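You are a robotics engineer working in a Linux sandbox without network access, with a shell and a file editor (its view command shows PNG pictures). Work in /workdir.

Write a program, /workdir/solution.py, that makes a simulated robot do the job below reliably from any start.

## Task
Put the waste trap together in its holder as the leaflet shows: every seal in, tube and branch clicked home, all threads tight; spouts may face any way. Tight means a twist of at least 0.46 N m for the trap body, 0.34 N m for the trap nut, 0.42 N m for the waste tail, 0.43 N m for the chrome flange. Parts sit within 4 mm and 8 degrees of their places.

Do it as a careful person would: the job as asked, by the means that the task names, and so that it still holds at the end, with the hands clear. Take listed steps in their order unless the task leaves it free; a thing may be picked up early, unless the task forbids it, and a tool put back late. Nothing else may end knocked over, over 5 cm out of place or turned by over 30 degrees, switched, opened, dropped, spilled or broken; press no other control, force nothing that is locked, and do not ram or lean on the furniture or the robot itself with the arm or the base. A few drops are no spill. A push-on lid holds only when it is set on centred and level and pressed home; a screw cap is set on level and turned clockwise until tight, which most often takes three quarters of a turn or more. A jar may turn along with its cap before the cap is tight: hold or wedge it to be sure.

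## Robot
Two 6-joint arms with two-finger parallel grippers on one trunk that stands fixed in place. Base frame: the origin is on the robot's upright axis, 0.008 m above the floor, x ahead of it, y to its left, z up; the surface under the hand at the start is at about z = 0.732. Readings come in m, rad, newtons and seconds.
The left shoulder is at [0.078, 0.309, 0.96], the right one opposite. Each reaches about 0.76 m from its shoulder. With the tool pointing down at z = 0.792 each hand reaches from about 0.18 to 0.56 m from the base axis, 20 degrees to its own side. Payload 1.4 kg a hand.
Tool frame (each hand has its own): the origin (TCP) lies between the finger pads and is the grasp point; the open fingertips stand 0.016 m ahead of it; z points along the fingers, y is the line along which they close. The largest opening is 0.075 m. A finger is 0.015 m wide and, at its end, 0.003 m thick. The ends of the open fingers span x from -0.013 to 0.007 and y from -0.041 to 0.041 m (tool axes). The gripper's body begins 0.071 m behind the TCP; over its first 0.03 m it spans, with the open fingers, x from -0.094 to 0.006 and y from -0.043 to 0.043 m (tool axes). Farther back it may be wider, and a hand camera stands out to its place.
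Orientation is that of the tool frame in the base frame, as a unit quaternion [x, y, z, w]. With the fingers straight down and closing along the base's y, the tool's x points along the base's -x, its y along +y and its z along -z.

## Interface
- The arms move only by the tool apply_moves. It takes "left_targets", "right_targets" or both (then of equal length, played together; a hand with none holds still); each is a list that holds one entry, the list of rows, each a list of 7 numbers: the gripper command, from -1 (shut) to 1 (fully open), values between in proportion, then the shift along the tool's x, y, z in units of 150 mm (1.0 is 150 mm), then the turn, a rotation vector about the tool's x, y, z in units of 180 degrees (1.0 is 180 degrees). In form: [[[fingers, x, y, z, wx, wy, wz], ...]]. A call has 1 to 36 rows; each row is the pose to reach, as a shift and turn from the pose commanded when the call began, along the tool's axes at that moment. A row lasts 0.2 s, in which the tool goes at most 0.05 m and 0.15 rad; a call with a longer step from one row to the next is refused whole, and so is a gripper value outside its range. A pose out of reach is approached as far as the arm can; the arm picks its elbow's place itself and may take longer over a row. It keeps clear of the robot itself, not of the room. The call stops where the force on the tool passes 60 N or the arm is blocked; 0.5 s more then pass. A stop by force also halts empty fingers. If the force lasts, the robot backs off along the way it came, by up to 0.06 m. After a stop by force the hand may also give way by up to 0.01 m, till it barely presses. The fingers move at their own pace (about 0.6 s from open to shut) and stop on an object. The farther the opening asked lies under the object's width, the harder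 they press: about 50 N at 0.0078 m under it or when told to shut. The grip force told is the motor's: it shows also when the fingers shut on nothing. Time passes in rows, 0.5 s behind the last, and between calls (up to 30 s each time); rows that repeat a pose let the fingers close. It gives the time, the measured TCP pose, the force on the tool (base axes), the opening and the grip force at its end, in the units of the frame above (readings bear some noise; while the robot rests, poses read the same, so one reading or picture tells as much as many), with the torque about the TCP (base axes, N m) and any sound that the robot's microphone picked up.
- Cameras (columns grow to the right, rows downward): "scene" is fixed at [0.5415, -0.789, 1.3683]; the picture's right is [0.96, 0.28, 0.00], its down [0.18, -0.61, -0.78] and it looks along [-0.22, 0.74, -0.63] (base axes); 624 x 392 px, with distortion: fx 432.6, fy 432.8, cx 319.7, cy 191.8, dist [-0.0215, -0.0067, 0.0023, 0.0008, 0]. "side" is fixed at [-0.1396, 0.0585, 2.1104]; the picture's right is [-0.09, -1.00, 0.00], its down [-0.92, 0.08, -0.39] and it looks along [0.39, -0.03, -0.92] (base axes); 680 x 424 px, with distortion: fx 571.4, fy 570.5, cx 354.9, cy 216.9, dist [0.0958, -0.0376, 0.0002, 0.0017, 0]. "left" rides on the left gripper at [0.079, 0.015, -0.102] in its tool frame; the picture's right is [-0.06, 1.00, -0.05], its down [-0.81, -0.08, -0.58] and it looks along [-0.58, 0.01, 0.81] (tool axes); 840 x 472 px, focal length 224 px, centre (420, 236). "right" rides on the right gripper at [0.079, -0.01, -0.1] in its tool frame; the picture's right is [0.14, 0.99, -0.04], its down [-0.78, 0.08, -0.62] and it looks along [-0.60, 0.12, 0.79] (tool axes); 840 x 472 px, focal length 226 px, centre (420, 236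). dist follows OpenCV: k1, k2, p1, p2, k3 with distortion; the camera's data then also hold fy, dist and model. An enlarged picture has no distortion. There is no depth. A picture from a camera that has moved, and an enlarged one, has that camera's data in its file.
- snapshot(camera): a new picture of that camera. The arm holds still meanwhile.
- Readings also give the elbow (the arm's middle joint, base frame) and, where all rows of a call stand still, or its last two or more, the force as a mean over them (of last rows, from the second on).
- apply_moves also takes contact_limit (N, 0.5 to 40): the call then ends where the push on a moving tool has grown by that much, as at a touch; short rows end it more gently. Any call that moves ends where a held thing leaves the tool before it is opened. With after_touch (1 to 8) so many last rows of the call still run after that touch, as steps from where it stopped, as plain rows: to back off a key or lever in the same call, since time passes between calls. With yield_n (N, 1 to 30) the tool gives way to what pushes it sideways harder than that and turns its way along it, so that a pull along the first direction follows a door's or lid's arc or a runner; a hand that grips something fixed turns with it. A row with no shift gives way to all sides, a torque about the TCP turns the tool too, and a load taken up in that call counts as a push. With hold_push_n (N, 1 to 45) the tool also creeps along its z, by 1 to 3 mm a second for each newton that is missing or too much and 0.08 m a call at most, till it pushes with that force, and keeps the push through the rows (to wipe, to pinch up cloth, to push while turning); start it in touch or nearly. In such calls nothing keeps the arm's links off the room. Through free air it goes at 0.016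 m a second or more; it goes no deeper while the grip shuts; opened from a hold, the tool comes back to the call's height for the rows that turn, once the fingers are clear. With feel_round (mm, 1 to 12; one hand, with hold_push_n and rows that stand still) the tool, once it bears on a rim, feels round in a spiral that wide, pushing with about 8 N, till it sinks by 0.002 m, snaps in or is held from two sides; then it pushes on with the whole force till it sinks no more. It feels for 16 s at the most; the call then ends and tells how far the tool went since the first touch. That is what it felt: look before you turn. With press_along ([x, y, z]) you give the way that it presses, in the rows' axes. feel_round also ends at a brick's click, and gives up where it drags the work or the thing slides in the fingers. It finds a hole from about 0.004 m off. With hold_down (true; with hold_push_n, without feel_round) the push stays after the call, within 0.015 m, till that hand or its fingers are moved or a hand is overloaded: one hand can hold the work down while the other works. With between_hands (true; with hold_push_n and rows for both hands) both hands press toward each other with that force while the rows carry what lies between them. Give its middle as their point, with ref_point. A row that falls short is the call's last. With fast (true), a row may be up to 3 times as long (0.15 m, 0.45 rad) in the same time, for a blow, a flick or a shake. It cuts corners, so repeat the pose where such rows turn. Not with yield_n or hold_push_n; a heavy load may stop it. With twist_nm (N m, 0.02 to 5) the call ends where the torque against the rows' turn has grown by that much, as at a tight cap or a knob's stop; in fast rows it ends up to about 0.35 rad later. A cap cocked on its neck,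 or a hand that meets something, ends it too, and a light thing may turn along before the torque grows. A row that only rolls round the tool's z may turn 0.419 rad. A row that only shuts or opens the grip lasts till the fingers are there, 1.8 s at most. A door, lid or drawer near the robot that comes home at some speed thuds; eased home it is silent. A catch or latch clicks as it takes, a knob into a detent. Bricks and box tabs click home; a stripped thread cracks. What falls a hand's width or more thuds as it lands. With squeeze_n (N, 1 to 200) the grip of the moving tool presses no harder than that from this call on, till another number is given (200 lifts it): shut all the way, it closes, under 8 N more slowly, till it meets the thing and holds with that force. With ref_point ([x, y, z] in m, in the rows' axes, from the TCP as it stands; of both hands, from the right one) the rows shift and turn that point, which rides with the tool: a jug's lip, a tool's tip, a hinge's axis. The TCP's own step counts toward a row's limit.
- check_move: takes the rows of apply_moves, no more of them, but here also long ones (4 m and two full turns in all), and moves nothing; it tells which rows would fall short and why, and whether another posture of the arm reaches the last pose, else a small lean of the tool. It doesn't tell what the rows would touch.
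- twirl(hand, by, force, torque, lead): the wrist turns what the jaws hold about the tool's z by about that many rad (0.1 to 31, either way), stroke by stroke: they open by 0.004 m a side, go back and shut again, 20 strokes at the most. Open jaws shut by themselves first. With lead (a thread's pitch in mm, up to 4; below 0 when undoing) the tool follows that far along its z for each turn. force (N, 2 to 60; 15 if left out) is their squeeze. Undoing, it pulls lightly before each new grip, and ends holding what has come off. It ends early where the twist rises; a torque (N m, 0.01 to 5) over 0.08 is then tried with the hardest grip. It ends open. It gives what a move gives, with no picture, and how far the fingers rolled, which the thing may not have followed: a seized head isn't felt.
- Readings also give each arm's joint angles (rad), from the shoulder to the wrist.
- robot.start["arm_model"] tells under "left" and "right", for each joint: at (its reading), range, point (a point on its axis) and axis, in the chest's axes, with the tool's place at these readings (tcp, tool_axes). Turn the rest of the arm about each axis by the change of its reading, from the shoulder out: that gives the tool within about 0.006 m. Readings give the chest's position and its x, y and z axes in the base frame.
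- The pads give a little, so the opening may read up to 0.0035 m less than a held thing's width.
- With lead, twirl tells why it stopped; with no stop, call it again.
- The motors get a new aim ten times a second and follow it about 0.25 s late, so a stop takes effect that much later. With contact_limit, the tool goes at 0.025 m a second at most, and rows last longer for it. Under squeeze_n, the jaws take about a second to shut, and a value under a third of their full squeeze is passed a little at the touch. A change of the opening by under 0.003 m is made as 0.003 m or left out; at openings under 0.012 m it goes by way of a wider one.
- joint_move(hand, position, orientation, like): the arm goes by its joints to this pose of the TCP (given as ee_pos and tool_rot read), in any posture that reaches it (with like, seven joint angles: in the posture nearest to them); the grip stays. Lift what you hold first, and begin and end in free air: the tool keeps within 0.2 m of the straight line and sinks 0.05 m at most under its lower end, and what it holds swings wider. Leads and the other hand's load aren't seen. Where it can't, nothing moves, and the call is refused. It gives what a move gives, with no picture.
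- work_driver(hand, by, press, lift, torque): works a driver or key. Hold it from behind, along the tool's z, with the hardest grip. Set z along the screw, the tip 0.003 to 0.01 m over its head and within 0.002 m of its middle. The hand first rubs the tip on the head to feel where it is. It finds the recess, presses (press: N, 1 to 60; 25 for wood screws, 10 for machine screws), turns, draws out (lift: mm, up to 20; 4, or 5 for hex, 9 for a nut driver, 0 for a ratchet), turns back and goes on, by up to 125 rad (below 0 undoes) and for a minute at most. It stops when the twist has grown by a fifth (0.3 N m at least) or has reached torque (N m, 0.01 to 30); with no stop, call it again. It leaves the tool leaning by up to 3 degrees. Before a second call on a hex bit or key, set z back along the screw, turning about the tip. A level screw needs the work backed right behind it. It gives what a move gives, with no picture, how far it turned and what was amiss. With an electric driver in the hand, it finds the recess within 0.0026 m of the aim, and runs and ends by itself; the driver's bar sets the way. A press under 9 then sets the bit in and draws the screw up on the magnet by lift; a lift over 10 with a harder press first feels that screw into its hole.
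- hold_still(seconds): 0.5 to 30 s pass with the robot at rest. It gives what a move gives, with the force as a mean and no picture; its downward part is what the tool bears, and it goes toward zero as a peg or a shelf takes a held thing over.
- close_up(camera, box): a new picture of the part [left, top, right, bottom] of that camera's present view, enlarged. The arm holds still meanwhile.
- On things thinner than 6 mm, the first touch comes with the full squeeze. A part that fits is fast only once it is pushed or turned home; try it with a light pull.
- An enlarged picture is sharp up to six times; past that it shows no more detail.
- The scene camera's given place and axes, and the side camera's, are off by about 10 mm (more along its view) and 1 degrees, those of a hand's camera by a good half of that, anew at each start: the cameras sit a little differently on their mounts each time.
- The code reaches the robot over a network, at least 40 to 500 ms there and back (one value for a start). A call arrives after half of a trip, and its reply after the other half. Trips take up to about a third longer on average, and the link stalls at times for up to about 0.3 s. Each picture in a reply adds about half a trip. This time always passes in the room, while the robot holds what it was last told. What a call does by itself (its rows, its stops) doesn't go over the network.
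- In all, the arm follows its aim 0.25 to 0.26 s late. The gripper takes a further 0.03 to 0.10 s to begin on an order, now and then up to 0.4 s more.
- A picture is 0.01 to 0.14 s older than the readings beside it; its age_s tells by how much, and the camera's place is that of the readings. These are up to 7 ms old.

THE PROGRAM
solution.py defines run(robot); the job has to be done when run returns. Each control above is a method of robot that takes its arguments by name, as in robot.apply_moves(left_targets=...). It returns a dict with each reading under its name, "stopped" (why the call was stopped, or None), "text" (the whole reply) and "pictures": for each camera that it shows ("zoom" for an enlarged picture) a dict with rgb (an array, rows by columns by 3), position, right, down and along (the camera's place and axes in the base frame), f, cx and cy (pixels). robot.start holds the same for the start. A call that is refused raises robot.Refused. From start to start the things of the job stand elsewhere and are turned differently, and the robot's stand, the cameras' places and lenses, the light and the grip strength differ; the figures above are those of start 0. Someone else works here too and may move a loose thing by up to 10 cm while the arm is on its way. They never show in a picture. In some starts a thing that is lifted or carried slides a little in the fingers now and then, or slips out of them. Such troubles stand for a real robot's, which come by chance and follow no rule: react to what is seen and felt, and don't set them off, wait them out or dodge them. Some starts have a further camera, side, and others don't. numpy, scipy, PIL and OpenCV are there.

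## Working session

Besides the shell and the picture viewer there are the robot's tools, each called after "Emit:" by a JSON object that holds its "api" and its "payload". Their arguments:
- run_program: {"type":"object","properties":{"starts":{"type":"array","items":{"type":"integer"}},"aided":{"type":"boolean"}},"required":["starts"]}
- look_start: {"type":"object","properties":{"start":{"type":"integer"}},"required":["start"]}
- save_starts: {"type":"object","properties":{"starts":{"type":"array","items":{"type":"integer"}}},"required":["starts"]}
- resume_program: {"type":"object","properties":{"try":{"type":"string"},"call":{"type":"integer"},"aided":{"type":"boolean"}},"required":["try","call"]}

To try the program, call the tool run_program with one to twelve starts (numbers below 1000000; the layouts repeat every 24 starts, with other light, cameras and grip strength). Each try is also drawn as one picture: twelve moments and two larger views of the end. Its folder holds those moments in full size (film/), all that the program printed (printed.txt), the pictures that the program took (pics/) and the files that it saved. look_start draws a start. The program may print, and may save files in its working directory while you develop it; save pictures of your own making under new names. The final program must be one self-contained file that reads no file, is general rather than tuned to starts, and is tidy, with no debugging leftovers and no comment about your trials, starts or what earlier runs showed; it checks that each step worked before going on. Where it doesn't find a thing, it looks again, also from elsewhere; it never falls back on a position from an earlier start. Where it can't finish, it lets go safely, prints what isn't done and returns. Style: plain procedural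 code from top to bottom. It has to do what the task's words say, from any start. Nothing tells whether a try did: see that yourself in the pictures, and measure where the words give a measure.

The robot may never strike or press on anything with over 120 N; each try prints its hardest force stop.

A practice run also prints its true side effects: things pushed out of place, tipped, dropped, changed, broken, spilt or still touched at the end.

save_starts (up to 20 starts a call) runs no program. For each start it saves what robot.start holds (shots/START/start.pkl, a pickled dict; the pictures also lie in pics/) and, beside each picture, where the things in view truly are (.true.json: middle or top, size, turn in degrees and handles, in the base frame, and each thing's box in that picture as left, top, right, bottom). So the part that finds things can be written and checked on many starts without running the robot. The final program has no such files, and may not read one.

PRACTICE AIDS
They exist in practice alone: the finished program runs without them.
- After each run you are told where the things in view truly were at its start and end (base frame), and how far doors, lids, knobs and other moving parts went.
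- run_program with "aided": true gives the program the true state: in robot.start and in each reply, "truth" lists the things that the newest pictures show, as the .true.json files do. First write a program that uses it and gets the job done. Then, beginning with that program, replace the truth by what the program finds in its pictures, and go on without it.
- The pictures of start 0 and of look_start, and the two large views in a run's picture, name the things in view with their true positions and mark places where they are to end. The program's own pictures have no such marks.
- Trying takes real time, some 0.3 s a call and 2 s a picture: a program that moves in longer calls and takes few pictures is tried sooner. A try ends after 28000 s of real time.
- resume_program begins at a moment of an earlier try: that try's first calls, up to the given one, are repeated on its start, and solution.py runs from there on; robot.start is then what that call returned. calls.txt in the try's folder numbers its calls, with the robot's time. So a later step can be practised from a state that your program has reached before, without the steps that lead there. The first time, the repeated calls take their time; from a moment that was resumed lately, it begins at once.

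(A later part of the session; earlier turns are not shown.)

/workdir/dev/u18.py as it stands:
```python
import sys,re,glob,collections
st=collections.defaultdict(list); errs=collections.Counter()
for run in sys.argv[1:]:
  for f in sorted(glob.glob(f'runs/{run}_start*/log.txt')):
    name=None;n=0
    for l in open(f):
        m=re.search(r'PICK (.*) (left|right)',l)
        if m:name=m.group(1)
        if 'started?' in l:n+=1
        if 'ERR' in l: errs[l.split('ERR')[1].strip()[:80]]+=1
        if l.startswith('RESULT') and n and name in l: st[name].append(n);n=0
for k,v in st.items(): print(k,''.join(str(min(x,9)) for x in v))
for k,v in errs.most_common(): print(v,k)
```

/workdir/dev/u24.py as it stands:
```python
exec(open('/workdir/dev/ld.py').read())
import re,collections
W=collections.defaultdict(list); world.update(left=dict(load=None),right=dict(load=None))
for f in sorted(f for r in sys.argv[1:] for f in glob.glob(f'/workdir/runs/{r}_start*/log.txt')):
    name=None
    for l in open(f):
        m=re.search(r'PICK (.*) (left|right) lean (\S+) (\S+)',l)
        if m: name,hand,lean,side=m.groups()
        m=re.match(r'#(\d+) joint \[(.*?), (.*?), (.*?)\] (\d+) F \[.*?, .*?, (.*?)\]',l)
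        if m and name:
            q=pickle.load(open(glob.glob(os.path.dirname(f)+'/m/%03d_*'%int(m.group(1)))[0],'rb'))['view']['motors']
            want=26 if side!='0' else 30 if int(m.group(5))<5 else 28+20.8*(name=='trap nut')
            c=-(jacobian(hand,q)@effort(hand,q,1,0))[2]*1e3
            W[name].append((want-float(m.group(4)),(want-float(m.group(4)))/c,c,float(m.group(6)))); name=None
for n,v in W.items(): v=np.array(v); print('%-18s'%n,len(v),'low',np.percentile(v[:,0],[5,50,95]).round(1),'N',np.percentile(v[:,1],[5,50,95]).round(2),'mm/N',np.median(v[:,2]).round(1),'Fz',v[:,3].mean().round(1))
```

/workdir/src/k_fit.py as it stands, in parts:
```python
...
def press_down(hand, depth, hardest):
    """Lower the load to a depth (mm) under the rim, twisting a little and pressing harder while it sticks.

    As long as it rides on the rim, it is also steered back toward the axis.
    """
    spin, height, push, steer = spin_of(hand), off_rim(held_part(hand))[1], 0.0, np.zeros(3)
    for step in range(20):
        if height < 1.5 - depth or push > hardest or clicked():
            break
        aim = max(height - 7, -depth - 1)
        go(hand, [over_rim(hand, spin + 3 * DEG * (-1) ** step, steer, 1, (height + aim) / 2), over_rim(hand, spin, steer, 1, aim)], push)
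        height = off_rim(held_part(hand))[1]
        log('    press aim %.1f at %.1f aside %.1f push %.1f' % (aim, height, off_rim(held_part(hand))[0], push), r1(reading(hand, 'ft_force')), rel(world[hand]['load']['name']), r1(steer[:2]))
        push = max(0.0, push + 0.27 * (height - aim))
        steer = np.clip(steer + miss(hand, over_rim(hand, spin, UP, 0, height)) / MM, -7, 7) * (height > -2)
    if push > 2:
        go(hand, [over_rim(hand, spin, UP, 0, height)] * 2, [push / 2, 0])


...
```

Emit:
{"api": "run_program", "payload": {"starts": [126,127,130,138,141,142,143,123,128,137,140,139], "aided": true}}

```text
start 126: the program ran to its end; ended at 1357 s after 696 calls; force stops 0; side effects: none; picture: runs/046_start126/film.png
truly, at the start (base frame, m): black cup seal middle [0.387, 0.19, 0.765], turned 96.0 degrees; red pipe seal middle [0.471, 0.3, 0.766], turned -92.0 degrees; yellow slip ring middle [0.425, -0.16, 0.765], turned 108.0 degrees; blue washer middle [0.533, -0.239, 0.765], turned 119.0 degrees; overflow collar middle [0.662, -0.178, 0.765], turned -80.0 degrees; orange sink seal middle [0.377, 0.292, 0.766], turned 113.0 degrees; basin stopper middle [0.566, 0.201, 0.769], turned -128.0 degrees; trap body middle [0.52, -0.053, 0.788], turned -50.0 degrees; dip tube middle [0.376, 0.094, 0.771], turned 171.0 degrees; trap nut middle [0.435, -0.071, 0.767], turned -37.0 degrees; hose branch middle [0.605, 0.37, 0.783], turned 19.0 degrees; waste tail middle [0.335, 0.405, 0.776], turned 37.0 degrees; chrome flange middle [0.409, -0.296, 0.769], turned -172.0 degrees; numbered head middle [0.537, 0.668, 0.854], turned -83.0 degrees; tamper guard middle [0.537, 0.668, 0.852], turned -83.0 degrees; green work board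 middle [0.487, 0.077, 0.758], turned -83.0 degrees
truly, at the end (base frame, m): black cup seal middle [0.529, 0.081, 0.793], turned 133.0 degrees; red pipe seal middle [0.529, 0.081, 0.863], turned -61.0 degrees; yellow slip ring middle [0.53, 0.08, 0.867], turned 143.0 degrees; blue washer middle [0.53, 0.081, 0.93], turned -145.0 degrees; overflow collar middle [0.533, 0.072, 0.96], turned -70.0 degrees; orange sink seal middle [0.529, 0.081, 0.972], turned 154.0 degrees; basin stopper middle [0.53, 0.082, 0.987], turned -142.0 degrees; trap body middle [0.523, 0.09, 0.828], turned 125.0 degrees; dip tube middle [0.529, 0.081, 0.868], turned 172.0 degrees; trap nut middle [0.529, 0.081, 0.862], turned 147.0 degrees; hose branch middle [0.54, 0.079, 0.916], turned -12.0 degrees; waste tail middle [0.529, 0.081, 0.953], turned 134.0 degrees; chrome flange middle [0.529, 0.081, 0.969], turned 71.0 degrees; numbered head middle [0.537, 0.668, 0.854], turned -83.0 degrees; tamper guard middle [0.537, 0.668, 0.852], turned -83.0 degrees

start 127: the program ran to its end; ended at 1102 s after 573 calls; force stops 0; side effects: none; picture: runs/046_start127/film.png
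truly, at the start (base frame, m): black cup seal middle [0.304, 0.112, 0.754], turned 114.0 degrees; red pipe seal middle [0.393, 0.218, 0.754], turned 77.0 degrees; yellow slip ring middle [0.329, -0.243, 0.754], turned -87.0 degrees; blue washer middle [0.432, -0.324, 0.754], turned 99.0 degrees; overflow collar middle [0.556, -0.109, 0.754], turned -114.0 degrees; orange sink seal middle [0.295, 0.209, 0.755], turned 120.0 degrees; basin stopper middle [0.463, 0.359, 0.758], turned 162.0 degrees; trap body middle [0.441, -0.214, 0.776], turned 57.0 degrees; dip tube middle [0.333, 0.039, 0.76], turned 151.0 degrees; trap nut middle [0.291, -0.18, 0.756], turned 1.0 degrees; hose branch middle [0.505, 0.094, 0.772], turned 41.0 degrees; waste tail middle [0.493, 0.295, 0.765], turned 71.0 degrees; chrome flange middle [0.278, -0.367, 0.758], turned 83.0 degrees; numbered head middle [0.47, 0.582, 0.842], turned -85.0 degrees; tamper guard middle [0.47, 0.582, 0.841], turned -85.0 degrees; scrap tray middle [0.467, 0.469, 0.744], turned -91.0 degrees
truly, at the end (base frame, m): black cup seal middle [0.443, -0.004, 0.782], turned 56.0 degrees; red pipe seal middle [0.443, -0.004, 0.852], turned 88.0 degrees; yellow slip ring middle [0.443, -0.003, 0.856], turned -167.0 degrees; blue washer middle [0.443, -0.004, 0.918], turned -162.0 degrees; overflow collar middle [0.436, -0.011, 0.948], turned -127.0 degrees; orange sink seal middle [0.442, -0.003, 0.961], turned 75.0 degrees; basin stopper middle [0.443, -0.004, 0.976], turned 111.0 degrees; trap body middle [0.438, -0.014, 0.816], turned -118.0 degrees; dip tube middle [0.443, -0.004, 0.857], turned -51.0 degrees; trap nut middle [0.443, -0.004, 0.85], turned -51.0 degrees; hose branch middle [0.454, 0.0,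 0.904], turned 20.0 degrees; waste tail middle [0.443, -0.004, 0.941], turned -157.0 degrees; chrome flange middle [0.443, -0.004, 0.958], turned 10.0 degrees; numbered head middle [0.47, 0.582, 0.842], turned -85.0 degrees; tamper guard middle [0.47, 0.582, 0.841], turned -85.0 degrees; scrap tray middle [0.467, 0.469, 0.744], turned -91.0 degrees

start 130: the program ran to its end; ended at 1384 s after 767 calls; force stops 0; side effects: none; picture: runs/046_start130/film.png
truly, at the start (base frame, m): black cup seal middle [0.439, 0.206, 0.77], turned 98.0 degrees; red pipe seal middle [0.42, -0.149, 0.77], turned -100.0 degrees; yellow slip ring middle [0.533, 0.302, 0.77], turned 89.0 degrees; blue washer middle [0.435, 0.306, 0.77], turned -77.0 degrees; overflow collar middle [0.628, -0.22, 0.77], turned -71.0 degrees; orange sink seal middle [0.507, -0.243, 0.771], turned -73.0 degrees; basin stopper middle [0.474, 0.143, 0.774], turned 71.0 degrees; trap body middle [0.56, -0.091, 0.792], turned 24.0 degrees; dip tube middle [0.563, 0.207, 0.776], turned -170.0 degrees; trap nut middle [0.384, 0.067, 0.772], turned 125.0 degrees; hose branch middle [0.591, 0.422, 0.788], turned 145.0 degrees; waste tail middle [0.487, 0.438, 0.781], turned -47.0 degrees; chrome flange middle [0.353, -0.279, 0.774], turned 154.0 degrees; green work board middle [0.517, 0.077, 0.762], turned -93.0 degrees; trap cup middle [0.559, 0.075, 0.786], turned -93.0 degrees
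truly, at the end (base frame, m): black cup seal middle [0.559, 0.074, 0.798], turned 134.0 degrees; red pipe seal middle [0.559, 0.075, 0.867], turned -42.0 degrees; yellow slip ring middle [0.56, 0.074, 0.872], turned -13.0 degrees; blue washer middle [0.56, 0.074, 0.934], turned -162.0 degrees; overflow collar middle [0.569, 0.074, 0.964], turned -9.0 degrees; orange sink seal middle [0.559, 0.075, 0.977], turned 19.0 degrees; basin stopper middle [0.559, 0.075, 0.992], turned 68.0 degrees; trap body middle [0.549, 0.07, 0.832], turned -157.0 degrees; dip tube middle [0.559, 0.074, 0.873], turned -157.0 degrees; trap nut middle [0.559, 0.074, 0.866], turned -49.0 degrees; hose branch middle [0.555, 0.085, 0.92], turned 114.0 degrees; waste tail middle [0.559, 0.074, 0.957], turned 77.0 degrees; chrome flange middle [0.559, 0.074, 0.974], turned -1.0 degrees

start 138: the program ran to its end; ended at 1373 s after 593 calls; force stops 0; side effects: none; picture: runs/046_start138/film.png
truly, at the start (base frame, m): black cup seal middle [0.331, 0.068, 0.759], turned 76.0 degrees; red pipe seal middle [0.308, -0.283, 0.759], turned -102.0 degrees; yellow slip ring middle [0.439, 0.163, 0.759], turned -89.0 degrees; blue washer middle [0.397, -0.381, 0.759], turned -94.0 degrees; overflow collar middle [0.54, -0.263, 0.759], turned 31.0 degrees; orange sink seal middle [0.345, 0.169, 0.76], turned -104.0 degrees; basin stopper middle [0.554, 0.059, 0.763], turned -63.0 degrees; trap body middle [0.43, -0.167, 0.781], turned -8.0 degrees; dip tube middle [0.504, 0.263, 0.765], turned 21.0 degrees; trap nut middle [0.238, -0.382, 0.761], turned 109.0 degrees; hose branch middle [0.333, -0.094, 0.777], turned 153.0 degrees; waste tail middle [0.505, 0.158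, 0.77], turned 79.0 degrees; chrome flange middle [0.367, -0.269, 0.763], turned -67.0 degrees; green work board middle [0.413, -0.062, 0.751], turned -94.0 degrees; trap cup middle [0.455, -0.065, 0.775], turned -94.0 degrees
truly, at the end (base frame, m): black cup seal middle [0.455, -0.065, 0.787], turned 11.0 degrees; red pipe seal middle [0.455, -0.065, 0.857], turned -154.0 degrees; yellow slip ring middle [0.456, -0.065, 0.861], turned -157.0 degrees; blue washer middle [0.456, -0.065, 0.923], turned 9.0 degrees; overflow collar middle [0.463, -0.059, 0.953], turned 39.0 degrees; orange sink seal middle [0.455, -0.065, 0.966], turned -170.0 degrees; basin stopper middle [0.455, -0.065, 0.981], turned -46.0 degrees; trap body middle [0.444, -0.066, 0.821], turned -176.0 degrees; dip tube middle [0.455, -0.065, 0.862], turned 55.0 degrees; trap nut middle [0.455, -0.065, 0.855], turned -96.0 degrees; hose branch middle [0.444, -0.061, 0.909], turned 162.0 degrees; waste tail middle [0.455, -0.065, 0.946], turned -138.0 degrees; chrome flange middle [0.455, -0.065, 0.963], turned 129.0 degrees; numbered head middle [0.571, 0.51, 0.847], turned -94.0 degrees; tamper guard middle [0.571, 0.51, 0.846], turned -94.0 degrees; scrap tray middle [0.531, 0.415, 0.749], turned -88.0 degrees

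start 141: the program ran to its end; ended at 1028 s after 558 calls; force stops 0; side effects: none; picture: runs/046_start141/film.png
truly, at the start (base frame, m): black cup seal middle [0.404, 0.233, 0.762], turned -104.0 degrees; red pipe seal middle [0.407, -0.122, 0.763], turned 85.0 degrees; yellow slip ring middle [0.498, 0.337, 0.762], turned -97.0 degrees; blue washer middle [0.504, -0.21, 0.762], turned -74.0 degrees; overflow collar middle [0.618, -0.237, 0.762], turned 4.0 degrees; orange sink seal middle [0.398, 0.335, 0.763], turned 83.0 degrees; basin stopper middle [0.624, 0.271, 0.766], turned -114.0 degrees; trap body middle [0.507, -0.087, 0.785], turned 4.0 degrees; dip tube middle [0.527, 0.461, 0.768], turned -168.0 degrees; trap nut middle [0.352, -0.013, 0.764], turned 54.0 degrees; hose branch middle [0.349, 0.406, 0.78], turned 114.0 degrees; waste tail middle [0.391, 0.1, 0.773], turned 57.0 degrees; chrome flange middle [0.368, -0.196, 0.766], turned 121.0 degrees; green work board middle [0.49, 0.111, 0.755], turned -89.0 degrees; trap cup middle [0.533, 0.112, 0.778], turned -89.0 degrees
truly, at the end (base frame, m): black cup seal middle [0.533, 0.111, 0.79], turned -64.0 degrees; red pipe seal middle [0.533, 0.112, 0.86], turned 138.0 degrees; yellow slip ring middle [0.533, 0.112, 0.865], turned 127.0 degrees; blue washer middle [0.534, 0.111, 0.927], turned -46.0 degrees; overflow collar middle [0.528, 0.119, 0.957], turned 127.0 degrees; orange sink seal middle [0.533, 0.111, 0.97], turned -15.0 degrees; basin stopper middle [0.533, 0.111, 0.985], turned -128.0 degrees; trap body middle [0.522, 0.109, 0.825], turned -168.0 degrees; dip tube middle [0.533, 0.111, 0.865], turned 96.0 degrees; trap nut middle [0.533, 0.111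, 0.859], turned -107.0 degrees; hose branch middle [0.532, 0.123, 0.913], turned 94.0 degrees; waste tail middle [0.533, 0.111, 0.95], turned -131.0 degrees; chrome flange middle [0.533, 0.111, 0.967], turned -31.0 degrees

start 142: the program ran to its end; ended at 1308 s after 747 calls; force stops 0; side effects: none; picture: runs/046_start142/film.png
truly, at the start (base frame, m): black cup seal middle [0.345, 0.18, 0.765], turned -59.0 degrees; red pipe seal middle [0.432, 0.286, 0.765], turned -55.0 degrees; yellow slip ring middle [0.385, -0.175, 0.765], turned 81.0 degrees; blue washer middle [0.334, 0.276, 0.765], turned 107.0 degrees; overflow collar middle [0.58, 0.125, 0.765], turned 94.0 degrees; orange sink seal middle [0.494, -0.253, 0.766], turned -77.0 degrees; basin stopper middle [0.574, 0.199, 0.769], turned 120.0 degrees; trap body middle [0.495, -0.155, 0.787], turned 19.0 degrees; dip tube middle [0.524, 0.276, 0.771], turned -62.0 degrees; trap nut middle [0.338, 0.062, 0.767], turned 57.0 degrees; hose branch middle [0.564, 0.403, 0.783], turned 29.0 degrees; waste tail middle [0.441, 0.376, 0.776], turned -67.0 degrees; chrome flange middle [0.444, -0.058, 0.769], turned -25.0 degrees; trap cup middle [0.492, 0.068, 0.781], turned -84.0 degrees; green work board middle [0.449, 0.064, 0.757], turned -84.0 degrees; scrap tray middle [0.56, 0.549, 0.755], turned -80.0 degrees
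truly, at the end (base frame, m): black cup seal middle [0.492, 0.068, 0.793], turned -28.0 degrees; red pipe seal middle [0.492, 0.068, 0.863], turned -25.0 degrees; yellow slip ring middle [0.492, 0.068, 0.867], turned 122.0 degrees; blue washer middle [0.491, 0.069, 0.929], turned 138.0 degrees; overflow collar middle [0.485, 0.074, 0.959], turned 138.0 degrees; orange sink seal middle [0.492, 0.068, 0.972], turned 21.0 degrees; basin stopper middle [0.492, 0.068, 0.987], turned 103.0 degrees; trap body middle [0.481, 0.065, 0.827], turned -164.0 degrees; dip tube middle [0.492, 0.068, 0.868], turned -100.0 degrees; trap nut middle [0.492, 0.068, 0.861], turned -113.0 degrees; hose branch middle [0.503, 0.066, 0.915], turned -14.0 degrees; waste tail middle [0.492, 0.068, 0.952], turned 63.0 degrees; chrome flange middle [0.492, 0.068, 0.969], turned 154.0 degrees; numbered head middle [0.501, 0.655, 0.853], turned -84.0 degrees; tamper guard middle [0.501, 0.655, 0.852], turned -84.0 degrees

start 143: the program ran to its end; ended at 1401 s after 744 calls; force stops 0; side effects: none; picture: runs/046_start143/film.png
truly, at the start (base frame, m): black cup seal middle [0.423, 0.195, 0.761], turned 79.0 degrees; red pipe seal middle [0.408, -0.158, 0.761], turned 65.0 degrees; yellow slip ring middle [0.529, 0.287, 0.761], turned -75.0 degrees; blue washer middle [0.437, 0.293, 0.761], turned 71.0 degrees; overflow collar middle [0.572, -0.293, 0.761], turned 163.0 degrees; orange sink seal middle [0.496, -0.256, 0.762], turned -120.0 degrees; basin stopper middle [0.552, 0.155, 0.765], turned 52.0 degrees; trap body middle [0.381, 0.023, 0.783], turned 130.0 degrees; dip tube middle [0.367, 0.42, 0.767], turned -18.0 degrees; trap nut middle [0.436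, -0.058, 0.763], turned 142.0 degrees; hose branch middle [0.553, -0.015, 0.779], turned 0.0 degrees; waste tail middle [0.655, 0.206, 0.772], turned -99.0 degrees; chrome flange middle [0.349, -0.284, 0.765], turned -35.0 degrees; green work board middle [0.507, 0.064, 0.753], turned -94.0 degrees; trap cup middle [0.55, 0.062, 0.777], turned -94.0 degrees
truly, at the end (base frame, m): black cup seal middle [0.55, 0.062, 0.789], turned 128.0 degrees; red pipe seal middle [0.549, 0.062, 0.859], turned 98.0 degrees; yellow slip ring middle [0.55, 0.062, 0.863], turned -178.0 degrees; blue washer middle [0.55, 0.063, 0.925], turned -20.0 degrees; overflow collar middle [0.541, 0.057, 0.955], turned -148.0 degrees; orange sink seal middle [0.55, 0.062, 0.968], turned -31.0 degrees; basin stopper middle [0.55, 0.062, 0.983], turned 44.0 degrees; trap body middle [0.557, 0.053, 0.823], turned -50.0 degrees; dip tube middle [0.55, 0.062, 0.864], turned -112.0 degrees; trap nut middle [0.55, 0.062, 0.857], turned -28.0 degrees; hose branch middle [0.561, 0.06, 0.911], turned -11.0 degrees; waste tail middle [0.55, 0.062, 0.948], turned 51.0 degrees; chrome flange middle [0.55, 0.062, 0.965], turned 171.0 degrees

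start 123: the program ran to its end; ended at 1291 s after 765 calls; force stops 0; side effects: none; picture: runs/046_start123/film.png
truly, at the start (base frame, m): black cup seal middle [0.461, 0.211, 0.77], turned -91.0 degrees; red pipe seal middle [0.414, -0.141, 0.77], turned 76.0 degrees; yellow slip ring middle [0.574, 0.294, 0.77], turned 53.0 degrees; blue washer middle [0.48, 0.309, 0.77], turned -126.0 degrees; overflow collar middle [0.611, -0.23, 0.77], turned -174.0 degrees; orange sink seal middle [0.493, -0.242, 0.771], turned -114.0 degrees; basin stopper middle [0.507, 0.401, 0.774], turned 60.0 degrees; trap body middle [0.502, -0.088, 0.792], turned -98.0 degrees; dip tube middle [0.673, 0.227, 0.776], turned -114.0 degrees; trap nut middle [0.354, -0.252, 0.772], turned 63.0 degrees; hose branch middle [0.648, 0.365, 0.788], turned 107.0 degrees; waste tail middle [0.638, 0.161, 0.781], turned 11.0 degrees; chrome flange middle [0.449, 0.038, 0.774], turned -177.0 degrees; green work board middle [0.533, 0.075, 0.762], turned -99.0 degrees; trap cup middle [0.575, 0.068, 0.786], turned -99.0 degrees
truly, at the end (base frame, m): black cup seal middle [0.576, 0.068, 0.798], turned -50.0 degrees; red pipe seal middle [0.575, 0.068, 0.868], turned 141.0 degrees; yellow slip ring middle [0.576, 0.067, 0.872], turned -53.0 degrees; blue washer middle [0.576, 0.069, 0.934], turned 156.0 degrees; overflow collar middle [0.566, 0.069, 0.964], turned 176.0 degrees; orange sink seal middle [0.576, 0.067, 0.977], turned -76.0 degrees; basin stopper middle [0.576, 0.068, 0.992], turned 25.0 degrees; trap body middle [0.574, 0.079, 0.832], turned 98.0 degrees; dip tube middle [0.576, 0.068, 0.873], turned 85.0 degrees; trap nut middle [0.576,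 0.068, 0.866], turned -91.0 degrees; hose branch middle [0.577, 0.08, 0.92], turned 86.0 degrees; waste tail middle [0.576, 0.068, 0.957], turned -154.0 degrees; chrome flange middle [0.576, 0.068, 0.974], turned 5.0 degrees

start 128: the program ran to its end; ended at 1184 s after 564 calls; force stops 0; side effects: none; picture: runs/046_start128/film.png
truly, at the start (base frame, m): black cup seal middle [0.33, 0.051, 0.761], turned -116.0 degrees; red pipe seal middle [0.281, -0.3, 0.762], turned 84.0 degrees; yellow slip ring middle [0.438, 0.137, 0.761], turned 66.0 degrees; blue washer middle [0.359, -0.401, 0.761], turned -93.0 degrees; overflow collar middle [0.536, -0.384, 0.761], turned 143.0 degrees; orange sink seal middle [0.341, 0.153, 0.762], turned -76.0 degrees; basin stopper middle [0.5, 0.05, 0.765], turned 13.0 degrees; trap body middle [0.416, -0.261, 0.784], turned 135.0 degrees; dip tube middle [0.525, 0.269, 0.767], turned 99.0 degrees; trap nut middle [0.323, -0.04, 0.763], turned 95.0 degrees; hose branch middle [0.31, -0.132, 0.779], turned 135.0 degrees; waste tail middle [0.434, 0.226, 0.772], turned -84.0 degrees; chrome flange middle [0.227, -0.363, 0.765], turned 175.0 degrees; green work board middle [0.399, -0.083, 0.754], turned -98.0 degrees; trap cup middle [0.441, -0.088, 0.777], turned -98.0 degrees
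truly, at the end (base frame, m): black cup seal middle [0.441, -0.088, 0.789], turned -170.0 degrees; red pipe seal middle [0.442, -0.088, 0.859], turned 35.0 degrees; yellow slip ring middle [0.442, -0.088, 0.863], turned 8.0 degrees; blue washer middle [0.442, -0.088, 0.925], turned 7.0 degrees; overflow collar middle [0.431, -0.087, 0.955], turned 173.0 degrees; orange sink seal middle [0.441, -0.088, 0.968], turned -131.0 degrees; basin stopper middle [0.441, -0.088, 0.983], turned 12.0 degrees; trap body middle [0.452, -0.091, 0.824], turned -15.0 degrees; dip tube middle [0.441, -0.088, 0.864], turned -175.0 degrees; trap nut middle [0.441, -0.088, 0.857], turned -113.0 degrees; hose branch middle [0.433, -0.08, 0.911], turned 133.0 degrees; waste tail middle [0.441, -0.088, 0.948], turned 49.0 degrees; chrome flange middle [0.441, -0.088, 0.965], turned 26.0 degrees; numbered head middle [0.593, 0.479, 0.85], turned -98.0 degrees; tamper guard middle [0.593, 0.479, 0.848], turned -98.0 degrees

start 137: the program ran to its end; ended at 1308 s after 605 calls; force stops 0; side effects: none; picture: runs/046_start137/film.png
truly, at the start (base frame, m): black cup seal middle [0.428, 0.113, 0.757], turned -87.0 degrees; red pipe seal middle [0.547, 0.188, 0.757], turned 79.0 degrees; yellow slip ring middle [0.341, -0.227, 0.757], turned -82.0 degrees; blue washer middle [0.41, -0.339, 0.757], turned -104.0 degrees; overflow collar middle [0.484, -0.344, 0.757], turned 33.0 degrees; orange sink seal middle [0.452, 0.213, 0.758], turned -104.0 degrees; basin stopper middle [0.648, 0.076, 0.761], turned -136.0 degrees; trap body middle [0.448, -0.239, 0.779], turned -77.0 degrees; dip tube middle [0.517, 0.104, 0.763], turned 92.0 degrees; trap nut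 middle [0.364, -0.136, 0.759], turned 15.0 degrees; hose branch middle [0.386, -0.018, 0.775], turned 112.0 degrees; waste tail middle [0.671, 0.287, 0.768], turned -89.0 degrees; chrome flange middle [0.257, -0.336, 0.761], turned 41.0 degrees; trap cup middle [0.523, -0.038, 0.773], turned -104.0 degrees; green work board middle [0.481, -0.027, 0.749], turned -104.0 degrees
truly, at the end (base frame, m): black cup seal middle [0.523, -0.038, 0.785], turned -129.0 degrees; red pipe seal middle [0.522, -0.037, 0.855], turned 49.0 degrees; yellow slip ring middle [0.523, -0.038, 0.859], turned -121.0 degrees; blue washer middle [0.522, -0.038, 0.921], turned -116.0 degrees; overflow collar middle [0.529, -0.031, 0.951], turned 47.0 degrees; orange sink seal middle [0.522, -0.037, 0.964], turned -147.0 degrees; basin stopper middle [0.522, -0.037, 0.979], turned -154.0 degrees; trap body middle [0.513, -0.031, 0.819], turned 147.0 degrees; dip tube middle [0.523, -0.037, 0.86], turned -97.0 degrees; trap nut middle [0.523, -0.038, 0.853], turned -173.0 degrees; hose branch middle [0.523, -0.026, 0.907], turned 88.0 degrees; waste tail middle [0.523, -0.037, 0.944], turned 44.0 degrees; chrome flange middle [0.523, -0.037, 0.961], turned -26.0 degrees

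start 140: the program ran to its end; ended at 1225 s after 640 calls; force stops 0; side effects: none; picture: runs/046_start140/film.png
truly, at the start (base frame, m): black cup seal middle [0.374, 0.252, 0.764], turned -78.0 degrees; red pipe seal middle [0.447, 0.368, 0.764], turned 130.0 degrees; yellow slip ring middle [0.446, -0.097, 0.764], turned -80.0 degrees; blue washer middle [0.359, 0.351, 0.764], turned -67.0 degrees; overflow collar middle [0.731, -0.073, 0.758], turned -149.0 degrees; orange sink seal middle [0.555, -0.164, 0.765], turned -82.0 degrees; basin stopper middle [0.27, 0.48, 0.767], turned -142.0 degrees; trap body middle [0.462, 0.026, 0.786], turned -44.0 degrees; dip tube middle [0.551, 0.079, 0.77], turned -77.0 degrees; trap nut middle [0.389, 0.014, 0.766], turned 10.0 degrees; hose branch middle [0.526, 0.493, 0.782], turned -145.0 degrees; waste tail middle [0.399, -0.156, 0.775], turned -48.0 degrees; chrome flange middle [0.471, 0.271, 0.768], turned 33.0 degrees; green work board middle [0.485, 0.148, 0.756], turned -78.0 degrees; trap cup middle [0.526, 0.156, 0.78], turned -78.0 degrees; numbered head middle [0.483, 0.741, 0.852], turned -78.0 degrees
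truly, at the end (base frame, m): black cup seal middle [0.527, 0.156, 0.792], turned -34.0 degrees; red pipe seal middle [0.526, 0.156, 0.861], turned 161.0 degrees; yellow slip ring middle [0.527, 0.157, 0.866], turned -124.0 degrees; blue washer middle [0.527, 0.156, 0.928], turned -27.0 degrees; overflow collar middle [0.519, 0.161, 0.958], turned 145.0 degrees; orange sink seal middle [0.526, 0.156, 0.971], turned -51.0 degrees; basin stopper middle [0.527, 0.156, 0.986], turned 130.0 degrees; trap body middle [0.52, 0.165, 0.826], turned 128.0 degrees; dip tube middle [0.526, 0.156, 0.867], turned -103.0 degrees; trap nut middle [0.526, 0.156, 0.86], turned -154.0 degrees; hose branch middle [0.515, 0.157, 0.914], turned 176.0 degrees; waste tail middle [0.526, 0.156, 0.951], turned 152.0 degrees; chrome flange middle [0.526, 0.156, 0.968], turned -174.0 degrees; numbered head middle [0.483, 0.741, 0.852], turned -78.0 degrees; tamper guard middle [0.483, 0.741, 0.851], turned -78.0 degrees

start 139: the program ran to its end; ended at 1552 s after 706 calls; force stops 0; side effects: none; picture: runs/046_start139/film.png
truly, at the start (base frame, m): black cup seal middle [0.447, 0.125, 0.762], turned 68.0 degrees; red pipe seal middle [0.557, 0.204, 0.762], turned 84.0 degrees; yellow slip ring middle [0.363, -0.22, 0.762], turned -89.0 degrees; blue washer middle [0.439, -0.329, 0.762], turned -103.0 degrees; overflow collar middle [0.543, -0.318, 0.762], turned -128.0 degrees; orange sink seal middle [0.463, 0.224, 0.763], turned -83.0 degrees; basin stopper middle [0.698, 0.159, 0.766], turned -123.0 degrees; trap body middle [0.505, -0.174, 0.784], turned -63.0 degrees; dip tube middle [0.449, 0.036, 0.768], turned -146.0 degrees; trap nut middle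 [0.362, -0.044, 0.764], turned -93.0 degrees; hose branch middle [0.676, 0.284, 0.78], turned -23.0 degrees; waste tail middle [0.567, 0.141, 0.773], turned -76.0 degrees; chrome flange middle [0.308, -0.303, 0.766], turned 22.0 degrees; green work board middle [0.502, -0.015, 0.754], turned -103.0 degrees; trap cup middle [0.543, -0.024, 0.778], turned -103.0 degrees
truly, at the end (base frame, m): black cup seal middle [0.542, -0.025, 0.79], turned 32.0 degrees; red pipe seal middle [0.543, -0.025, 0.859], turned -14.0 degrees; yellow slip ring middle [0.542, -0.026, 0.864], turned -136.0 degrees; blue washer middle [0.544, -0.025, 0.926], turned 1.0 degrees; overflow collar middle [0.536, -0.033, 0.956], turned -121.0 degrees; orange sink seal middle [0.543, -0.025, 0.969], turned -123.0 degrees; basin stopper middle [0.542, -0.025, 0.984], turned -132.0 degrees; trap body middle [0.533, -0.019, 0.824], turned 148.0 degrees; dip tube middle [0.542, -0.025, 0.865], turned -94.0 degrees; trap nut middle [0.542, -0.025, 0.858], turned 74.0 degrees; hose branch middle [0.548, -0.035, 0.912], turned -59.0 degrees; waste tail middle [0.542, -0.025, 0.949], turned 58.0 degrees; chrome flange middle [0.542, -0.025, 0.966], turned -84.0 degrees
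```

```bash
cd /workdir; python3 dev/u18.py 046; python3 dev/u24.py 046 | grep chrome; for f in runs/046_start*/log.txt; do echo "$f $(grep -E 'ERR' $f | grep -v 'put together' | sed 's/ERR Mishap: the//' | tr '\n' ' ')"; done | cut -c10-330; grep -h TEXT runs/046_start*/log.txt | sed 's/^#[0-9]* //; s/[0-9.]\+/N/g' | cut -c1-130 | sort | uniq -c | sort -rn
```

```text
trap body 111111112111
dip tube 111111111111
yellow slip ring 453151262191
trap nut 111111111111
hose branch 111111111111
blue washer 111111111111
waste tail 111111111111
overflow collar 111111111111
chrome flange 531111111111
basin stopper 111111111111
12 The trap is put together.
5 Mishap: the yellow slip ring would not start on the dip tube.
2 Mishap: the grasp missed the red pipe seal.
1 Mishap: the trap nut slipped out of the fingers.
1 Mishap: the trap body is not where it was.
1 Mishap: the overflow collar cannot be gripped as planned.
1 Mishap: the overflow collar is not where it was.
1 Mishap: the orange sink seal does not sit in its place.
1 Mishap: the grasp missed the orange sink seal.
chrome flange      12 low [-7.6 -3.2  8.7] N [-0.89 -0.37  1.02] mm/N 8.6 Fz -1.2
start123/log.txt 
start126/log.txt #305  yellow slip ring would not start on the dip tube. 
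start127/log.txt #298  trap nut slipped out of the fingers. 
start128/log.txt 
start130/log.txt #312  yellow slip ring would not start on the dip tube. 
start137/log.txt #220  grasp missed the red pipe seal. #230  grasp missed the red pipe seal. 
start138/log.txt 
start139/log.txt #315  yellow slip ring would not start on the dip tube. 
start140/log.txt #89  trap body is not where it was. #485  overflow collar cannot be gripped as planned. #487  overflow collar is not where it was. 
start141/log.txt 
start142/log.txt #335  yellow slip ring would not start on the dip tube. #408  yellow slip ring would not start on the dip tube. 
start143/log.txt #559  orange sink seal does not sit in its place. #583  grasp missed the orange sink seal. 
     32 TEXT stopped in row N (left hand): the torque grew by the amount asked; the commanded pose is now the measured one
     24 TEXT heard: snap
     17 TEXT stopped in row N (right hand): the torque grew by the amount asked; the commanded pose is now the measured one
      4 TEXT stopped in row N (left hand): the arm was blocked; the commanded pose is now the measured one
      2 TEXT heard: thud
```

```bash
cd /workdir; p(){ echo == $1; awk "/RESULT $2/{f=1} f{print} /RESULT $3/{f=0}" runs/$1/log.txt | grep -v -E 'settle|CHECKPOINT|proof|stroke' | sed 's/\.0\([],]\)/\1/g; s/press aim//; s/  */ /g' | cut -c1-125 | head -$4; }; p 046_start142 'red pipe' yellow 44; p 046_start126 'red pipe' yellow 36
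```

```text
== 046_start142
RESULT red pipe seal T [0, 2, -4] t20 ct0 seat 43.5 t 507 07:23:13
#263 PICK yellow slip ring left lean 35 0 t 507
#270 picked gap 38.9 off [-2.5, -0, -1.6] [0, -0.1, -0]
#272 joint [-1.4, 0.1, 34.4] 0 F [1, -0, 0] ax [0.7, 0.1] T [-2, 0, 35] t0 ct0
#275 joint [0.2, 0.8, 10.4] 0 F [-1, -0, -0] ax [0.7, 0.1] T [0, 1, 11] t0 ct0
 -2.2 at 4.5 aside 1.1 push 0.0 [-2.4, 1.2, 1.4] T [0, -1, 5] t0 ct0 [0, 0]
 -2.5 at 3.5 aside 0.7 push 1.8 [-2.4, 0.5, 3.3] T [-1, -1, 4] t0 ct0 [-0.2, 1.1]
 -3.5 at 3.9 aside 1.5 push 3.4 [-1.4, 1.8, 6.1] T [-1, -2, 3] t1 ct0 [-0.5, 1.7]
 -3.1 at 3.8 aside 0.9 push 5.4 [-1, 0.9, 8.6] T [-1, -2, 3] t2 ct0 [-0.2, 3.1]
 -3.2 at 4.2 aside 1.0 push 7.3 [-1.3, -0.3, 10] T [-2, -2, 3] t1 ct0 [-0.9, 3.7]
#284 started? 0 [0.5, 2.4] askew 1 T [-2, -2, 3] t1 ct0 T [0, 2, -4] t18 ct0
#291 joint [-0.3, -1.2, 9.8] 2 F [-0, 0, -0] ax [0.4, 0.3] T [-1, -1, 10] t1 ct0
#293 joint [0.6, -0.7, 9.6] 1 F [-0, 0, 0] ax [0.4, 0.2] T [0, 0, 10] t1 ct0
 -2.4 at 5.1 aside 6.0 push 0.0 [-0.9, 0.2, 2.5] T [3, -3, 5] t2 ct1 [0, 0]
 -1.9 at 5.0 aside 3.2 push 2.0 [0.8, -0.5, 5.1] T [2, -2, 5] t3 ct0 [-5, 3.2]
 -2.0 at 5.5 aside 1.0 push 3.9 [0.5, -0.6, 4.4] T [0, -1, 5] t2 ct1 [-6.6, 6]
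 -1.5 at 5.9 aside 0.8 push 5.9 [1.2, -0.8, 6.2] T [0, -2, 5] t2 ct1 [-5.6, 6.2]
 -1.1 at 5.7 aside 0.4 push 7.9 [-0.4, -0.6, 9.5] T [0, -2, 4] t2 ct1 [-5, 5.8]
#301 started? 1 [1.8, 4.6] askew 1 T [-2, -1, 5] t2 ct0 T [0, 1, -5] t17 ct0
#305 joint [0.6, -0.9, 10.3] 1 F [-0, -0, -0] ax [0.3, 0.2] T [1, -1, 11] t0 ct0
 -2.6 at 5.8 aside 7.7 push 0.0 [0.6, 0.3, 1.9] T [1, -2, 5] t2 ct2 [0, 0]
 -1.2 at 5.4 aside 1.2 push 2.3 [1.5, -1.9, 5.7] T [1, -1, 5] t3 ct0 [-4, 6.6]
 -1.6 at 4.0 aside 0.9 push 4.1 [1.2, -1, 4.8] T [-1, -1, 4] t2 ct0 [-5.1, 7]
 -3.0 at 4.2 aside 0.7 push 5.6 [0.4, -0.6, 6.1] T [-1, -2, 4] t2 ct0 [-4.5, 7]
 -2.8 at 3.7 aside 0.8 push 7.5 [-0.2, -1.6, 8.4] T [-1, -2, 3] t2 ct0 [-4.4, 7]
#315 started? 2 [2.1, 6.6] askew 1 T [2, -3, 7] t1 ct0 T [0, 0, -5] t17 ct0
#318 joint [-4.6, 0.9, 9] 13 F [-0, -0, 0] ax [0.8, -0] T [-4, 0, 9] t13 ct0
#320 joint [-2.8, 1.5, 8.5] 13 F [1, 0, 1] ax [0.9, -0.2] T [-3, 1, 9] t13 ct0
 -3.5 at 3.0 aside 5.8 push 0.0 [-0.2, 0, 1.2] T [1, -3, 2] t2 ct2 [0, 0]
 -4.0 at 3.0 aside 1.8 push 1.8 [-0.7, -0.2, 3.6] T [0, -3, 3] t1 ct0 [-4.4, 3.7]
 -4.0 at 3.1 aside 1.1 push 3.6 [0, -0.8, 4.4] T [0, -3, 3] t1 ct0 [-4.5, 5.6]
 -3.9 at 2.9 aside 1.1 push 5.6 [0.4, -1, 6.7] T [-1, -3, 3] t2 ct0 [-4.9, 6.6]
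 -4.1 at 3.4 aside 1.5 push 7.4 [-0.3, -1, 8.4] T [-1, -3, 3] t2 ct0 [-5.2, 7]
#333 started? 3 [0.6, 5.1] askew 1 T [0, -2, 6] t1 ct0 T [0, 1, -5] t17 ct0
#335 ERR Mishap: the yellow slip ring would not start on the dip tube.
#343 on trap red pipe seal [0.6, -6.2] 17 0.61 oh -1000.0 T [0, 1, -5] t17 ct0
RESULT red pipe seal T [0, 1, -5] t17 ct0 seat 43.5 t 601 07:26:37
#343 PICK yellow slip ring left lean 30 0 t 601
#350 picked gap 38.9 off [1.8, -0.2, 5] [0.6, 0.2, -0.4]
#352 joint [1.6, -0.7, 31.8] 0 F [-2, 1, -0] ax [0.5, 0.1] T [1, -1, 32] t1 ct0
#356 joint [-0.4, 0.4, 8.3] 0 F [0, 1, 1] ax [0.6, 0.1] T [-1, 0, 9] t0 ct0
 -1.6 at 3.7 aside 1.2 push 0.0 [-0.4, 0.3, 1.4] T [1, -1, 4] t0 ct0 [0, 0]
 -3.3 at 3.3 aside 1.4 push 1.4 [-2.4, 2.2, 2.2] T [1, -1, 4] t0 ct0 [-0.6, 1.1]
 -3.7 at 3.3 aside 2.1 push 3.2 [0.4, -0.2, 5] T [0, -2, 3] t1 ct0 [-1.9, 1.7]
== 046_start126
RESULT red pipe seal T [-1, 1, -4] t18 ct0 seat 43.5 t 485 07:23:05
#225 PICK yellow slip ring left lean 35 0 t 485
#235 picked gap 38.9 off [-0.1, -0.1, 0.2] [0.2, -0.9, -0.1]
#237 joint [1.9, 1, 30.7] 1 F [2, -1, 1] ax [0.5, 0] T [1, 1, 32] t1 ct0
#239 joint [0.3, 1.2, 12.2] 1 F [0, 0, -0] ax [0.6, -0] T [0, 1, 13] t1 ct0
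 -2.5 at 3.1 aside 1.0 push 0.0 [-0.2, -0.2, 1] T [0, -2, 4] t0 ct0 [0, 0]
 -3.9 at 3.2 aside 2.2 push 1.5 [0.6, -0.6, 1.9] T [1, -2, 4] t0 ct0 [-0.6, 0.9]
 -3.8 at 2.8 aside 3.6 push 3.4 [0.1, 0.6, 6.7] T [1, -3, 2] t2 ct0 [-1.8, 2.7]
 -4.2 at 1.9 aside 2.9 push 5.2 [-0.5, -0.3, 6.4] T [1, -3, 3] t2 ct0 [-4.2, 5.4]
 -5.1 at 2.4 aside 2.1 push 6.8 [0, -0.5, 6.5] T [1, -3, 3] t2 ct0 [-6.4, 7]
#247 started? 0 [2.6, 1.5] askew 1 T [1, -3, 3] t2 ct0 T [0, 1, -5] t19 ct0
#254 joint [-3, -2.2, 7.4] 2 F [-2, 1, 0] ax [0.3, 0.1] T [-3, -3, 8] t1 ct0
#256 joint [-1.1, -1.3, 8.5] 1 F [-0, 0, -1] ax [0.3, 0.1] T [-1, -2, 9] t1 ct0
#259 joint [0.1, 0.2, 11.1] 1 F [-1, 2, 0] ax [0.2, 0.2] T [0, 0, 12] t0 ct0
 -2.6 at 3.3 aside 5.0 push 0.0 [0.3, 0.1, 2.8] T [3, -2, 3] t2 ct1 [0, 0]
 -3.7 at 3.3 aside 2.1 push 1.6 [0.5, -0.5, 3.6] T [2, -2, 3] t1 ct0 [-4, 3]
 -3.7 at 3.5 aside 2.6 push 3.5 [0.5, 0, 6.7] T [2, -2, 3] t3 ct0 [-4.8, 4.9]
 -3.5 at 3.8 aside 1.1 push 5.4 [1.9, -1.2, 4.9] T [1, -2, 2] t3 ct1 [-7, 6.1]
 -3.2 at 3.3 aside 0.5 push 7.4 [0, -0.7, 7] T [0, -2, 2] t3 ct1 [-7, 5]
#268 started? 1 [1.3, 3.6] askew 1 T [-1, -2, 4] t1 ct0 T [-1, 1, -5] t18 ct0
#275 joint [-1.2, -0.1, 9.1] 1 F [-1, 0, -1] ax [0.5, 0] T [-1, -1, 9] t1 ct0
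#278 joint [-0.6, -0.2, 9.1] 1 F [-0, -0, 0] ax [0.6, 0] T [0, -1, 9] t1 ct0
 -3.8 at 3.4 aside 3.1 push 0.0 [0.2, 0.3, 0.7] T [2, -3, 4] t2 ct0 [0, 0]
 -3.6 at 3.3 aside 2.0 push 1.9 [0.1, 0, 1.7] T [3, -2, 3] t2 ct0 [-0.6, 3]
 -3.7 at 3.4 aside 2.1 push 3.8 [-1.6, -0.3, 5] T [2, -2, 3] t2 ct0 [-2.1, 4.3]
 -3.6 at 3.3 aside 1.9 push 5.7 [-0.6, -1.9, 6.8] T [2, -2, 3] t2 ct0 [-3.6, 5.8]
 -3.7 at 3.2 aside 1.7 push 7.6 [0.5, 1.2, 10.6] T [1, -2, 3] t3 ct0 [-5.2, 6.9]
#287 started? 2 [2.6, 4.9] askew 1 T [2, -2, 5] t1 ct0 T [-1, 1, -5] t19 ct0
#290 joint [-3.3, 1.7, 6.5] 13 F [0, 1, 1] ax [0.9, -0.3] T [-3, 2, 7] t13 ct0
 -3.9 at 2.4 aside 4.1 push 0.0 [-1.4, 0, 1.7] T [4, -2, 3] t1 ct0 [0, 0]
 -4.6 at 2.6 aside 3.6 push 1.7 [-1.4, -0.7, 3] T [3, -2, 3] t1 ct0 [-2.9, 2.9]
 -4.4 at 2.5 aside 2.2 push 3.6 [-0.6, -0.3, 3.4] T [3, -2, 2] t1 ct1 [-5.9, 4.8]
 -4.5 at 2.4 aside 1.9 push 5.5 [0.8, -1.2, 5.9] T [2, -1, 2] t3 ct1 [-7, 6.4]
 -4.6 at 2.6 aside 0.4 push 7.4 [-0.3, -1.3, 5.8] T [1, -2, 2] t2 ct1 [-7, 6.7]
#303 started? 3 [0.7, 7.1] askew 1 T [3, -1, 8] t1 ct0 T [0, 1, -5] t18 ct0
#305 ERR Mishap: the yellow slip ring would not start on the dip tube.
```

```bash
cd /workdir; p(){ echo == $1; awk "/RESULT $2/{f=1} f{print} /RESULT $3/{f=0}" runs/$1/log.txt | grep -v -E 'settle|CHECKPOINT|proof|stroke' | sed 's/\.0\([],]\)/\1/g; s/press aim//; s/  */ /g' | cut -c1-125 | head -$4; }; p 046_start123 'orange' chrome 36; p 046_start126 orange chrome 22
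```

```text
== 046_start123
RESULT orange sink seal T [0, 0, -2] t3 ct0 seat 3.7 t 984 07:39:54
#571 PICK chrome flange left lean 50 0 t 984
#577 picked gap 56.1 off [-0.1, -0.4, 0.7] [0, -1.4, 0]
#579 joint [6.4, -2.3, 37.7] 14 F [-1, 0, -1] ax [0.8, 0] T [1, 0, 37] t14 ct0
#582 joint [1.8, -0.8, 6.4] 12 F [-1, 1, -0] ax [0.4, 0.2] T [-2, 1, 7] t13 ct0
#587 joint [6.5, -2.2, 9] 12 F [1, 0, 0] ax [0.5, 0.1] T [0, 2, 9] t13 ct0
#591 joint [6.3, -0.8, 9.2] 9 F [-0, 0, -1] ax [0.5, 0.2] T [-3, 2, 10] t13 ct0
 -7.0 at -1.4 aside 3.7 push 0.0 [-1.1, 0.4, -0.8] T [-3, 0, 1] t5 ct0 [0, 0]
 -7.0 at -1.5 aside 2.8 push 1.5 [0.5, -0.4, 2] T [-3, 0, 0] t5 ct1 [-3.5, 1.1]
 -7.0 at -1.5 aside 2.5 push 3.0 [0.4, 0.4, 2.3] T [-4, 0, -1] t4 ct2 [-6, -0]
#603 started? 0 [5.2, -1.6] askew 2 T [-3, 0, 1] t5 ct0 T [1, 0, -2] t3 ct0
#609 joint [5.2, -3.7, 7.6] 13 F [0, -0, 0] ax [0.6, 0.2] T [-8, 1, 7] t17 ct0
#614 joint [3.8, -2.4, 8.6] 13 F [3, -0, 0] ax [0.6, 0.3] T [-9, 2, 7] t16 ct1
 -6.8 at -0.0 aside 4.1 push 0.0 [-0.4, -0.2, 0.2] T [-6, 1, 1] t5 ct1 [0, 0]
 -7.0 at -0.8 aside 2.9 push 1.8 [-1.4, 0.8, 1.2] T [-5, 2, 0] t4 ct3 [-3.8, 1.6]
#625 started? 1 [3.5, -0.6] askew 1 T [-6, 1, 0] t4 ct2 T [-1, 0, -2] t1 ct2
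#629 joint [0.1, 0.1, 9.3] 13 F [-1, 1, -0] ax [0.6, 0.2] T [-9, 3, 10] t17 ct0
#632 joint [3.8, -2.1, 9.3] 14 F [-1, 1, -1] ax [0.5, 0.2] T [-6, 1, 10] t18 ct0
 -7.0 at -1.5 aside 4.0 push 0.0 [-1.2, 0.8, -1.4] T [-4, 0, 1] t5 ct0 [0, 0]
 -7.0 at -1.6 aside 3.7 push 1.5 [1.2, -0.7, 2.4] T [-3, 2, 0] t4 ct1 [-2.7, 2.9]
 -7.0 at -12.5 aside 9.7 push 2.9 [0.3, 0.7, 1.2] T [-2, 1, -12] t4 ct4 [-6.1, 1.3]
#643 started? 2 [12.5, -14] askew 3 T [-2, 1, -12] t4 ct4 T [-1, 1, -3] t1 ct4
#647 joint [8.8, -3.3, 10.4] 14 F [0, -1, -1] ax [0.9, -0.1] T [-2, 3, 11] t19 ct0
#651 joint [2, -0.5, 8.8] 13 F [-0, 1, -1] ax [0.9, -0.1] T [-8, 5, 10] t18 ct0
#654 joint [3.1, -2.6, 10.4] 13 F [-2, 1, -2] ax [0.7, 0.1] T [-7, 3, 11] t18 ct0
 -7.0 at -0.4 aside 4.1 push 0.0 [-1.3, 0.5, -0.1] T [-2, 3, 3] t7 ct0 [0, 0]
 -7.0 at -1.2 aside 1.6 push 1.8 [0.2, 0.5, 1.6] T [-4, 4, 1] t6 ct1 [-3.8, 1.6]
#665 started? 3 [2.2, -0.7] askew 1 T [-4, 2, 2] t6 ct0 T [0, 0, -2] t3 ct0
#670 joint [0.4, -0.7, 7.7] 13 F [-1, -0, -2] ax [0.8, -0.1] T [-7, 4, 9] t18 ct0
#673 joint [5.3, -2.7, 9.9] 14 F [0, -0, -0] ax [0.7, 0] T [-4, 3, 11] t19 ct0
#676 joint [1.2, -0.1, 5.5] 14 F [-1, -1, -0] ax [1, -0.2] T [-6, 4, 7] t18 ct0
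 -5.8 at -2.8 aside 2.1 push 0.0 [1, 0, 0.2] T [-2, 2, 0] t5 ct0 [0, 0]
 -7.0 at -5.2 aside 2.1 push 0.8 [0, 0.2, 0.1] T [-1, 2, -3] t5 ct1 [-0, 0]
#683 started? 4 [1.3, -5.4] askew 1 T [-1, 1, -2] t5 ct1 T [0, 0, -2] t3 ct1
 -12.0 at -6.2 aside 2.7 push 0.0 [0.2, -0.5, -0.1] T [-1, 1, -3] t5 ct0 [0, 0]
 -12.0 at -14.0 aside 2.0 push 1.6 [1.5, -0.2, 2.3] T [0, 1, -12] t2 ct2 [-0, 0]
== 046_start126
RESULT orange sink seal T [-1, 0, -3] t3 ct0 seat 3.7 t 1074 07:41:26
#553 PICK chrome flange right lean 50 0 t 1074
#560 picked gap 55.6 off [-2.2, 0.6, 4.4] [-0.9, -1.2, 1.1]
#562 joint [2.7, 3.8, 33.5] 13 F [-1, -1, -1] ax [1.5, 0.5] T [-4, -1, 33] t16 ct0
#568 joint [1.9, 3.2, 6.3] 12 F [0, 0, -1] ax [1.2, -0.2] T [-3, -2, 7] t15 ct0
 -7.0 at -1.7 aside 1.5 push 0.0 [-1.2, 0, -0.6] T [-2, -3, 0] t4 ct0 [0, 0]
 -7.0 at -1.9 aside 2.3 push 1.4 [-1.2, -0.8, 0.1] T [-2, -3, -1] t3 ct0 [-1.3, -0.8]
 -7.0 at -1.7 aside 1.0 push 2.8 [-1.1, -0.4, 2.3] T [-2, -2, -1] t3 ct1 [-0.5, -2.9]
#576 started? 0 [2.2, -1.8] askew 1 T [-1, -3, -1] t3 ct0 T [-1, -1, -3] t4 ct0
#583 joint [4, 1.8, 9.8] 14 F [-0, -0, -2] ax [1.3, -0.1] T [-2, -4, 10] t16 ct0
 -7.0 at -1.7 aside 2.1 push 0.0 [0.6, 0, 0.7] T [-2, -2, 0] t4 ct0 [0, 0]
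 -7.0 at -1.9 aside 2.5 push 1.4 [-0.6, 0.4, 0.3] T [-2, -3, -1] t4 ct0 [-1.2, -1.7]
 -7.0 at -1.9 aside 2.1 push 2.8 [1, 0.5, 3.2] T [-2, -2, -1] t4 ct0 [-1.8, -4.2]
#592 started? 1 [3.4, -2] askew 1 T [-1, -2, 0] t4 ct0 T [0, 0, -3] t3 ct0
#597 joint [2.5, 1.7, 7.9] 13 F [-0, 1, -1] ax [1.2, -0.5] T [-4, -4, 8] t16 ct0
 -7.0 at -0.8 aside 2.3 push 0.0 [-0.2, 0, 0.3] T [-1, -3, 0] t4 ct0 [0, 0]
 -7.0 at -11.2 aside 4.6 push 1.7 [0.5, 1.5, -0.8] T [-1, -1, -10] t2 ct2 [-1.6, -1.7]
#605 started? 2 [5.6, -12.5] askew 1 T [0, -1, -11] t2 ct2 T [0, -1, -2] t5 ct2
#655 TEXT stopped in row 13 (right hand): the torque grew by the amount asked; the commanded pose is now the measured one
RESULT chrome flange T [0, 0, -19] t0 ct0 seat 17.5 t 1297 07:49:44
```

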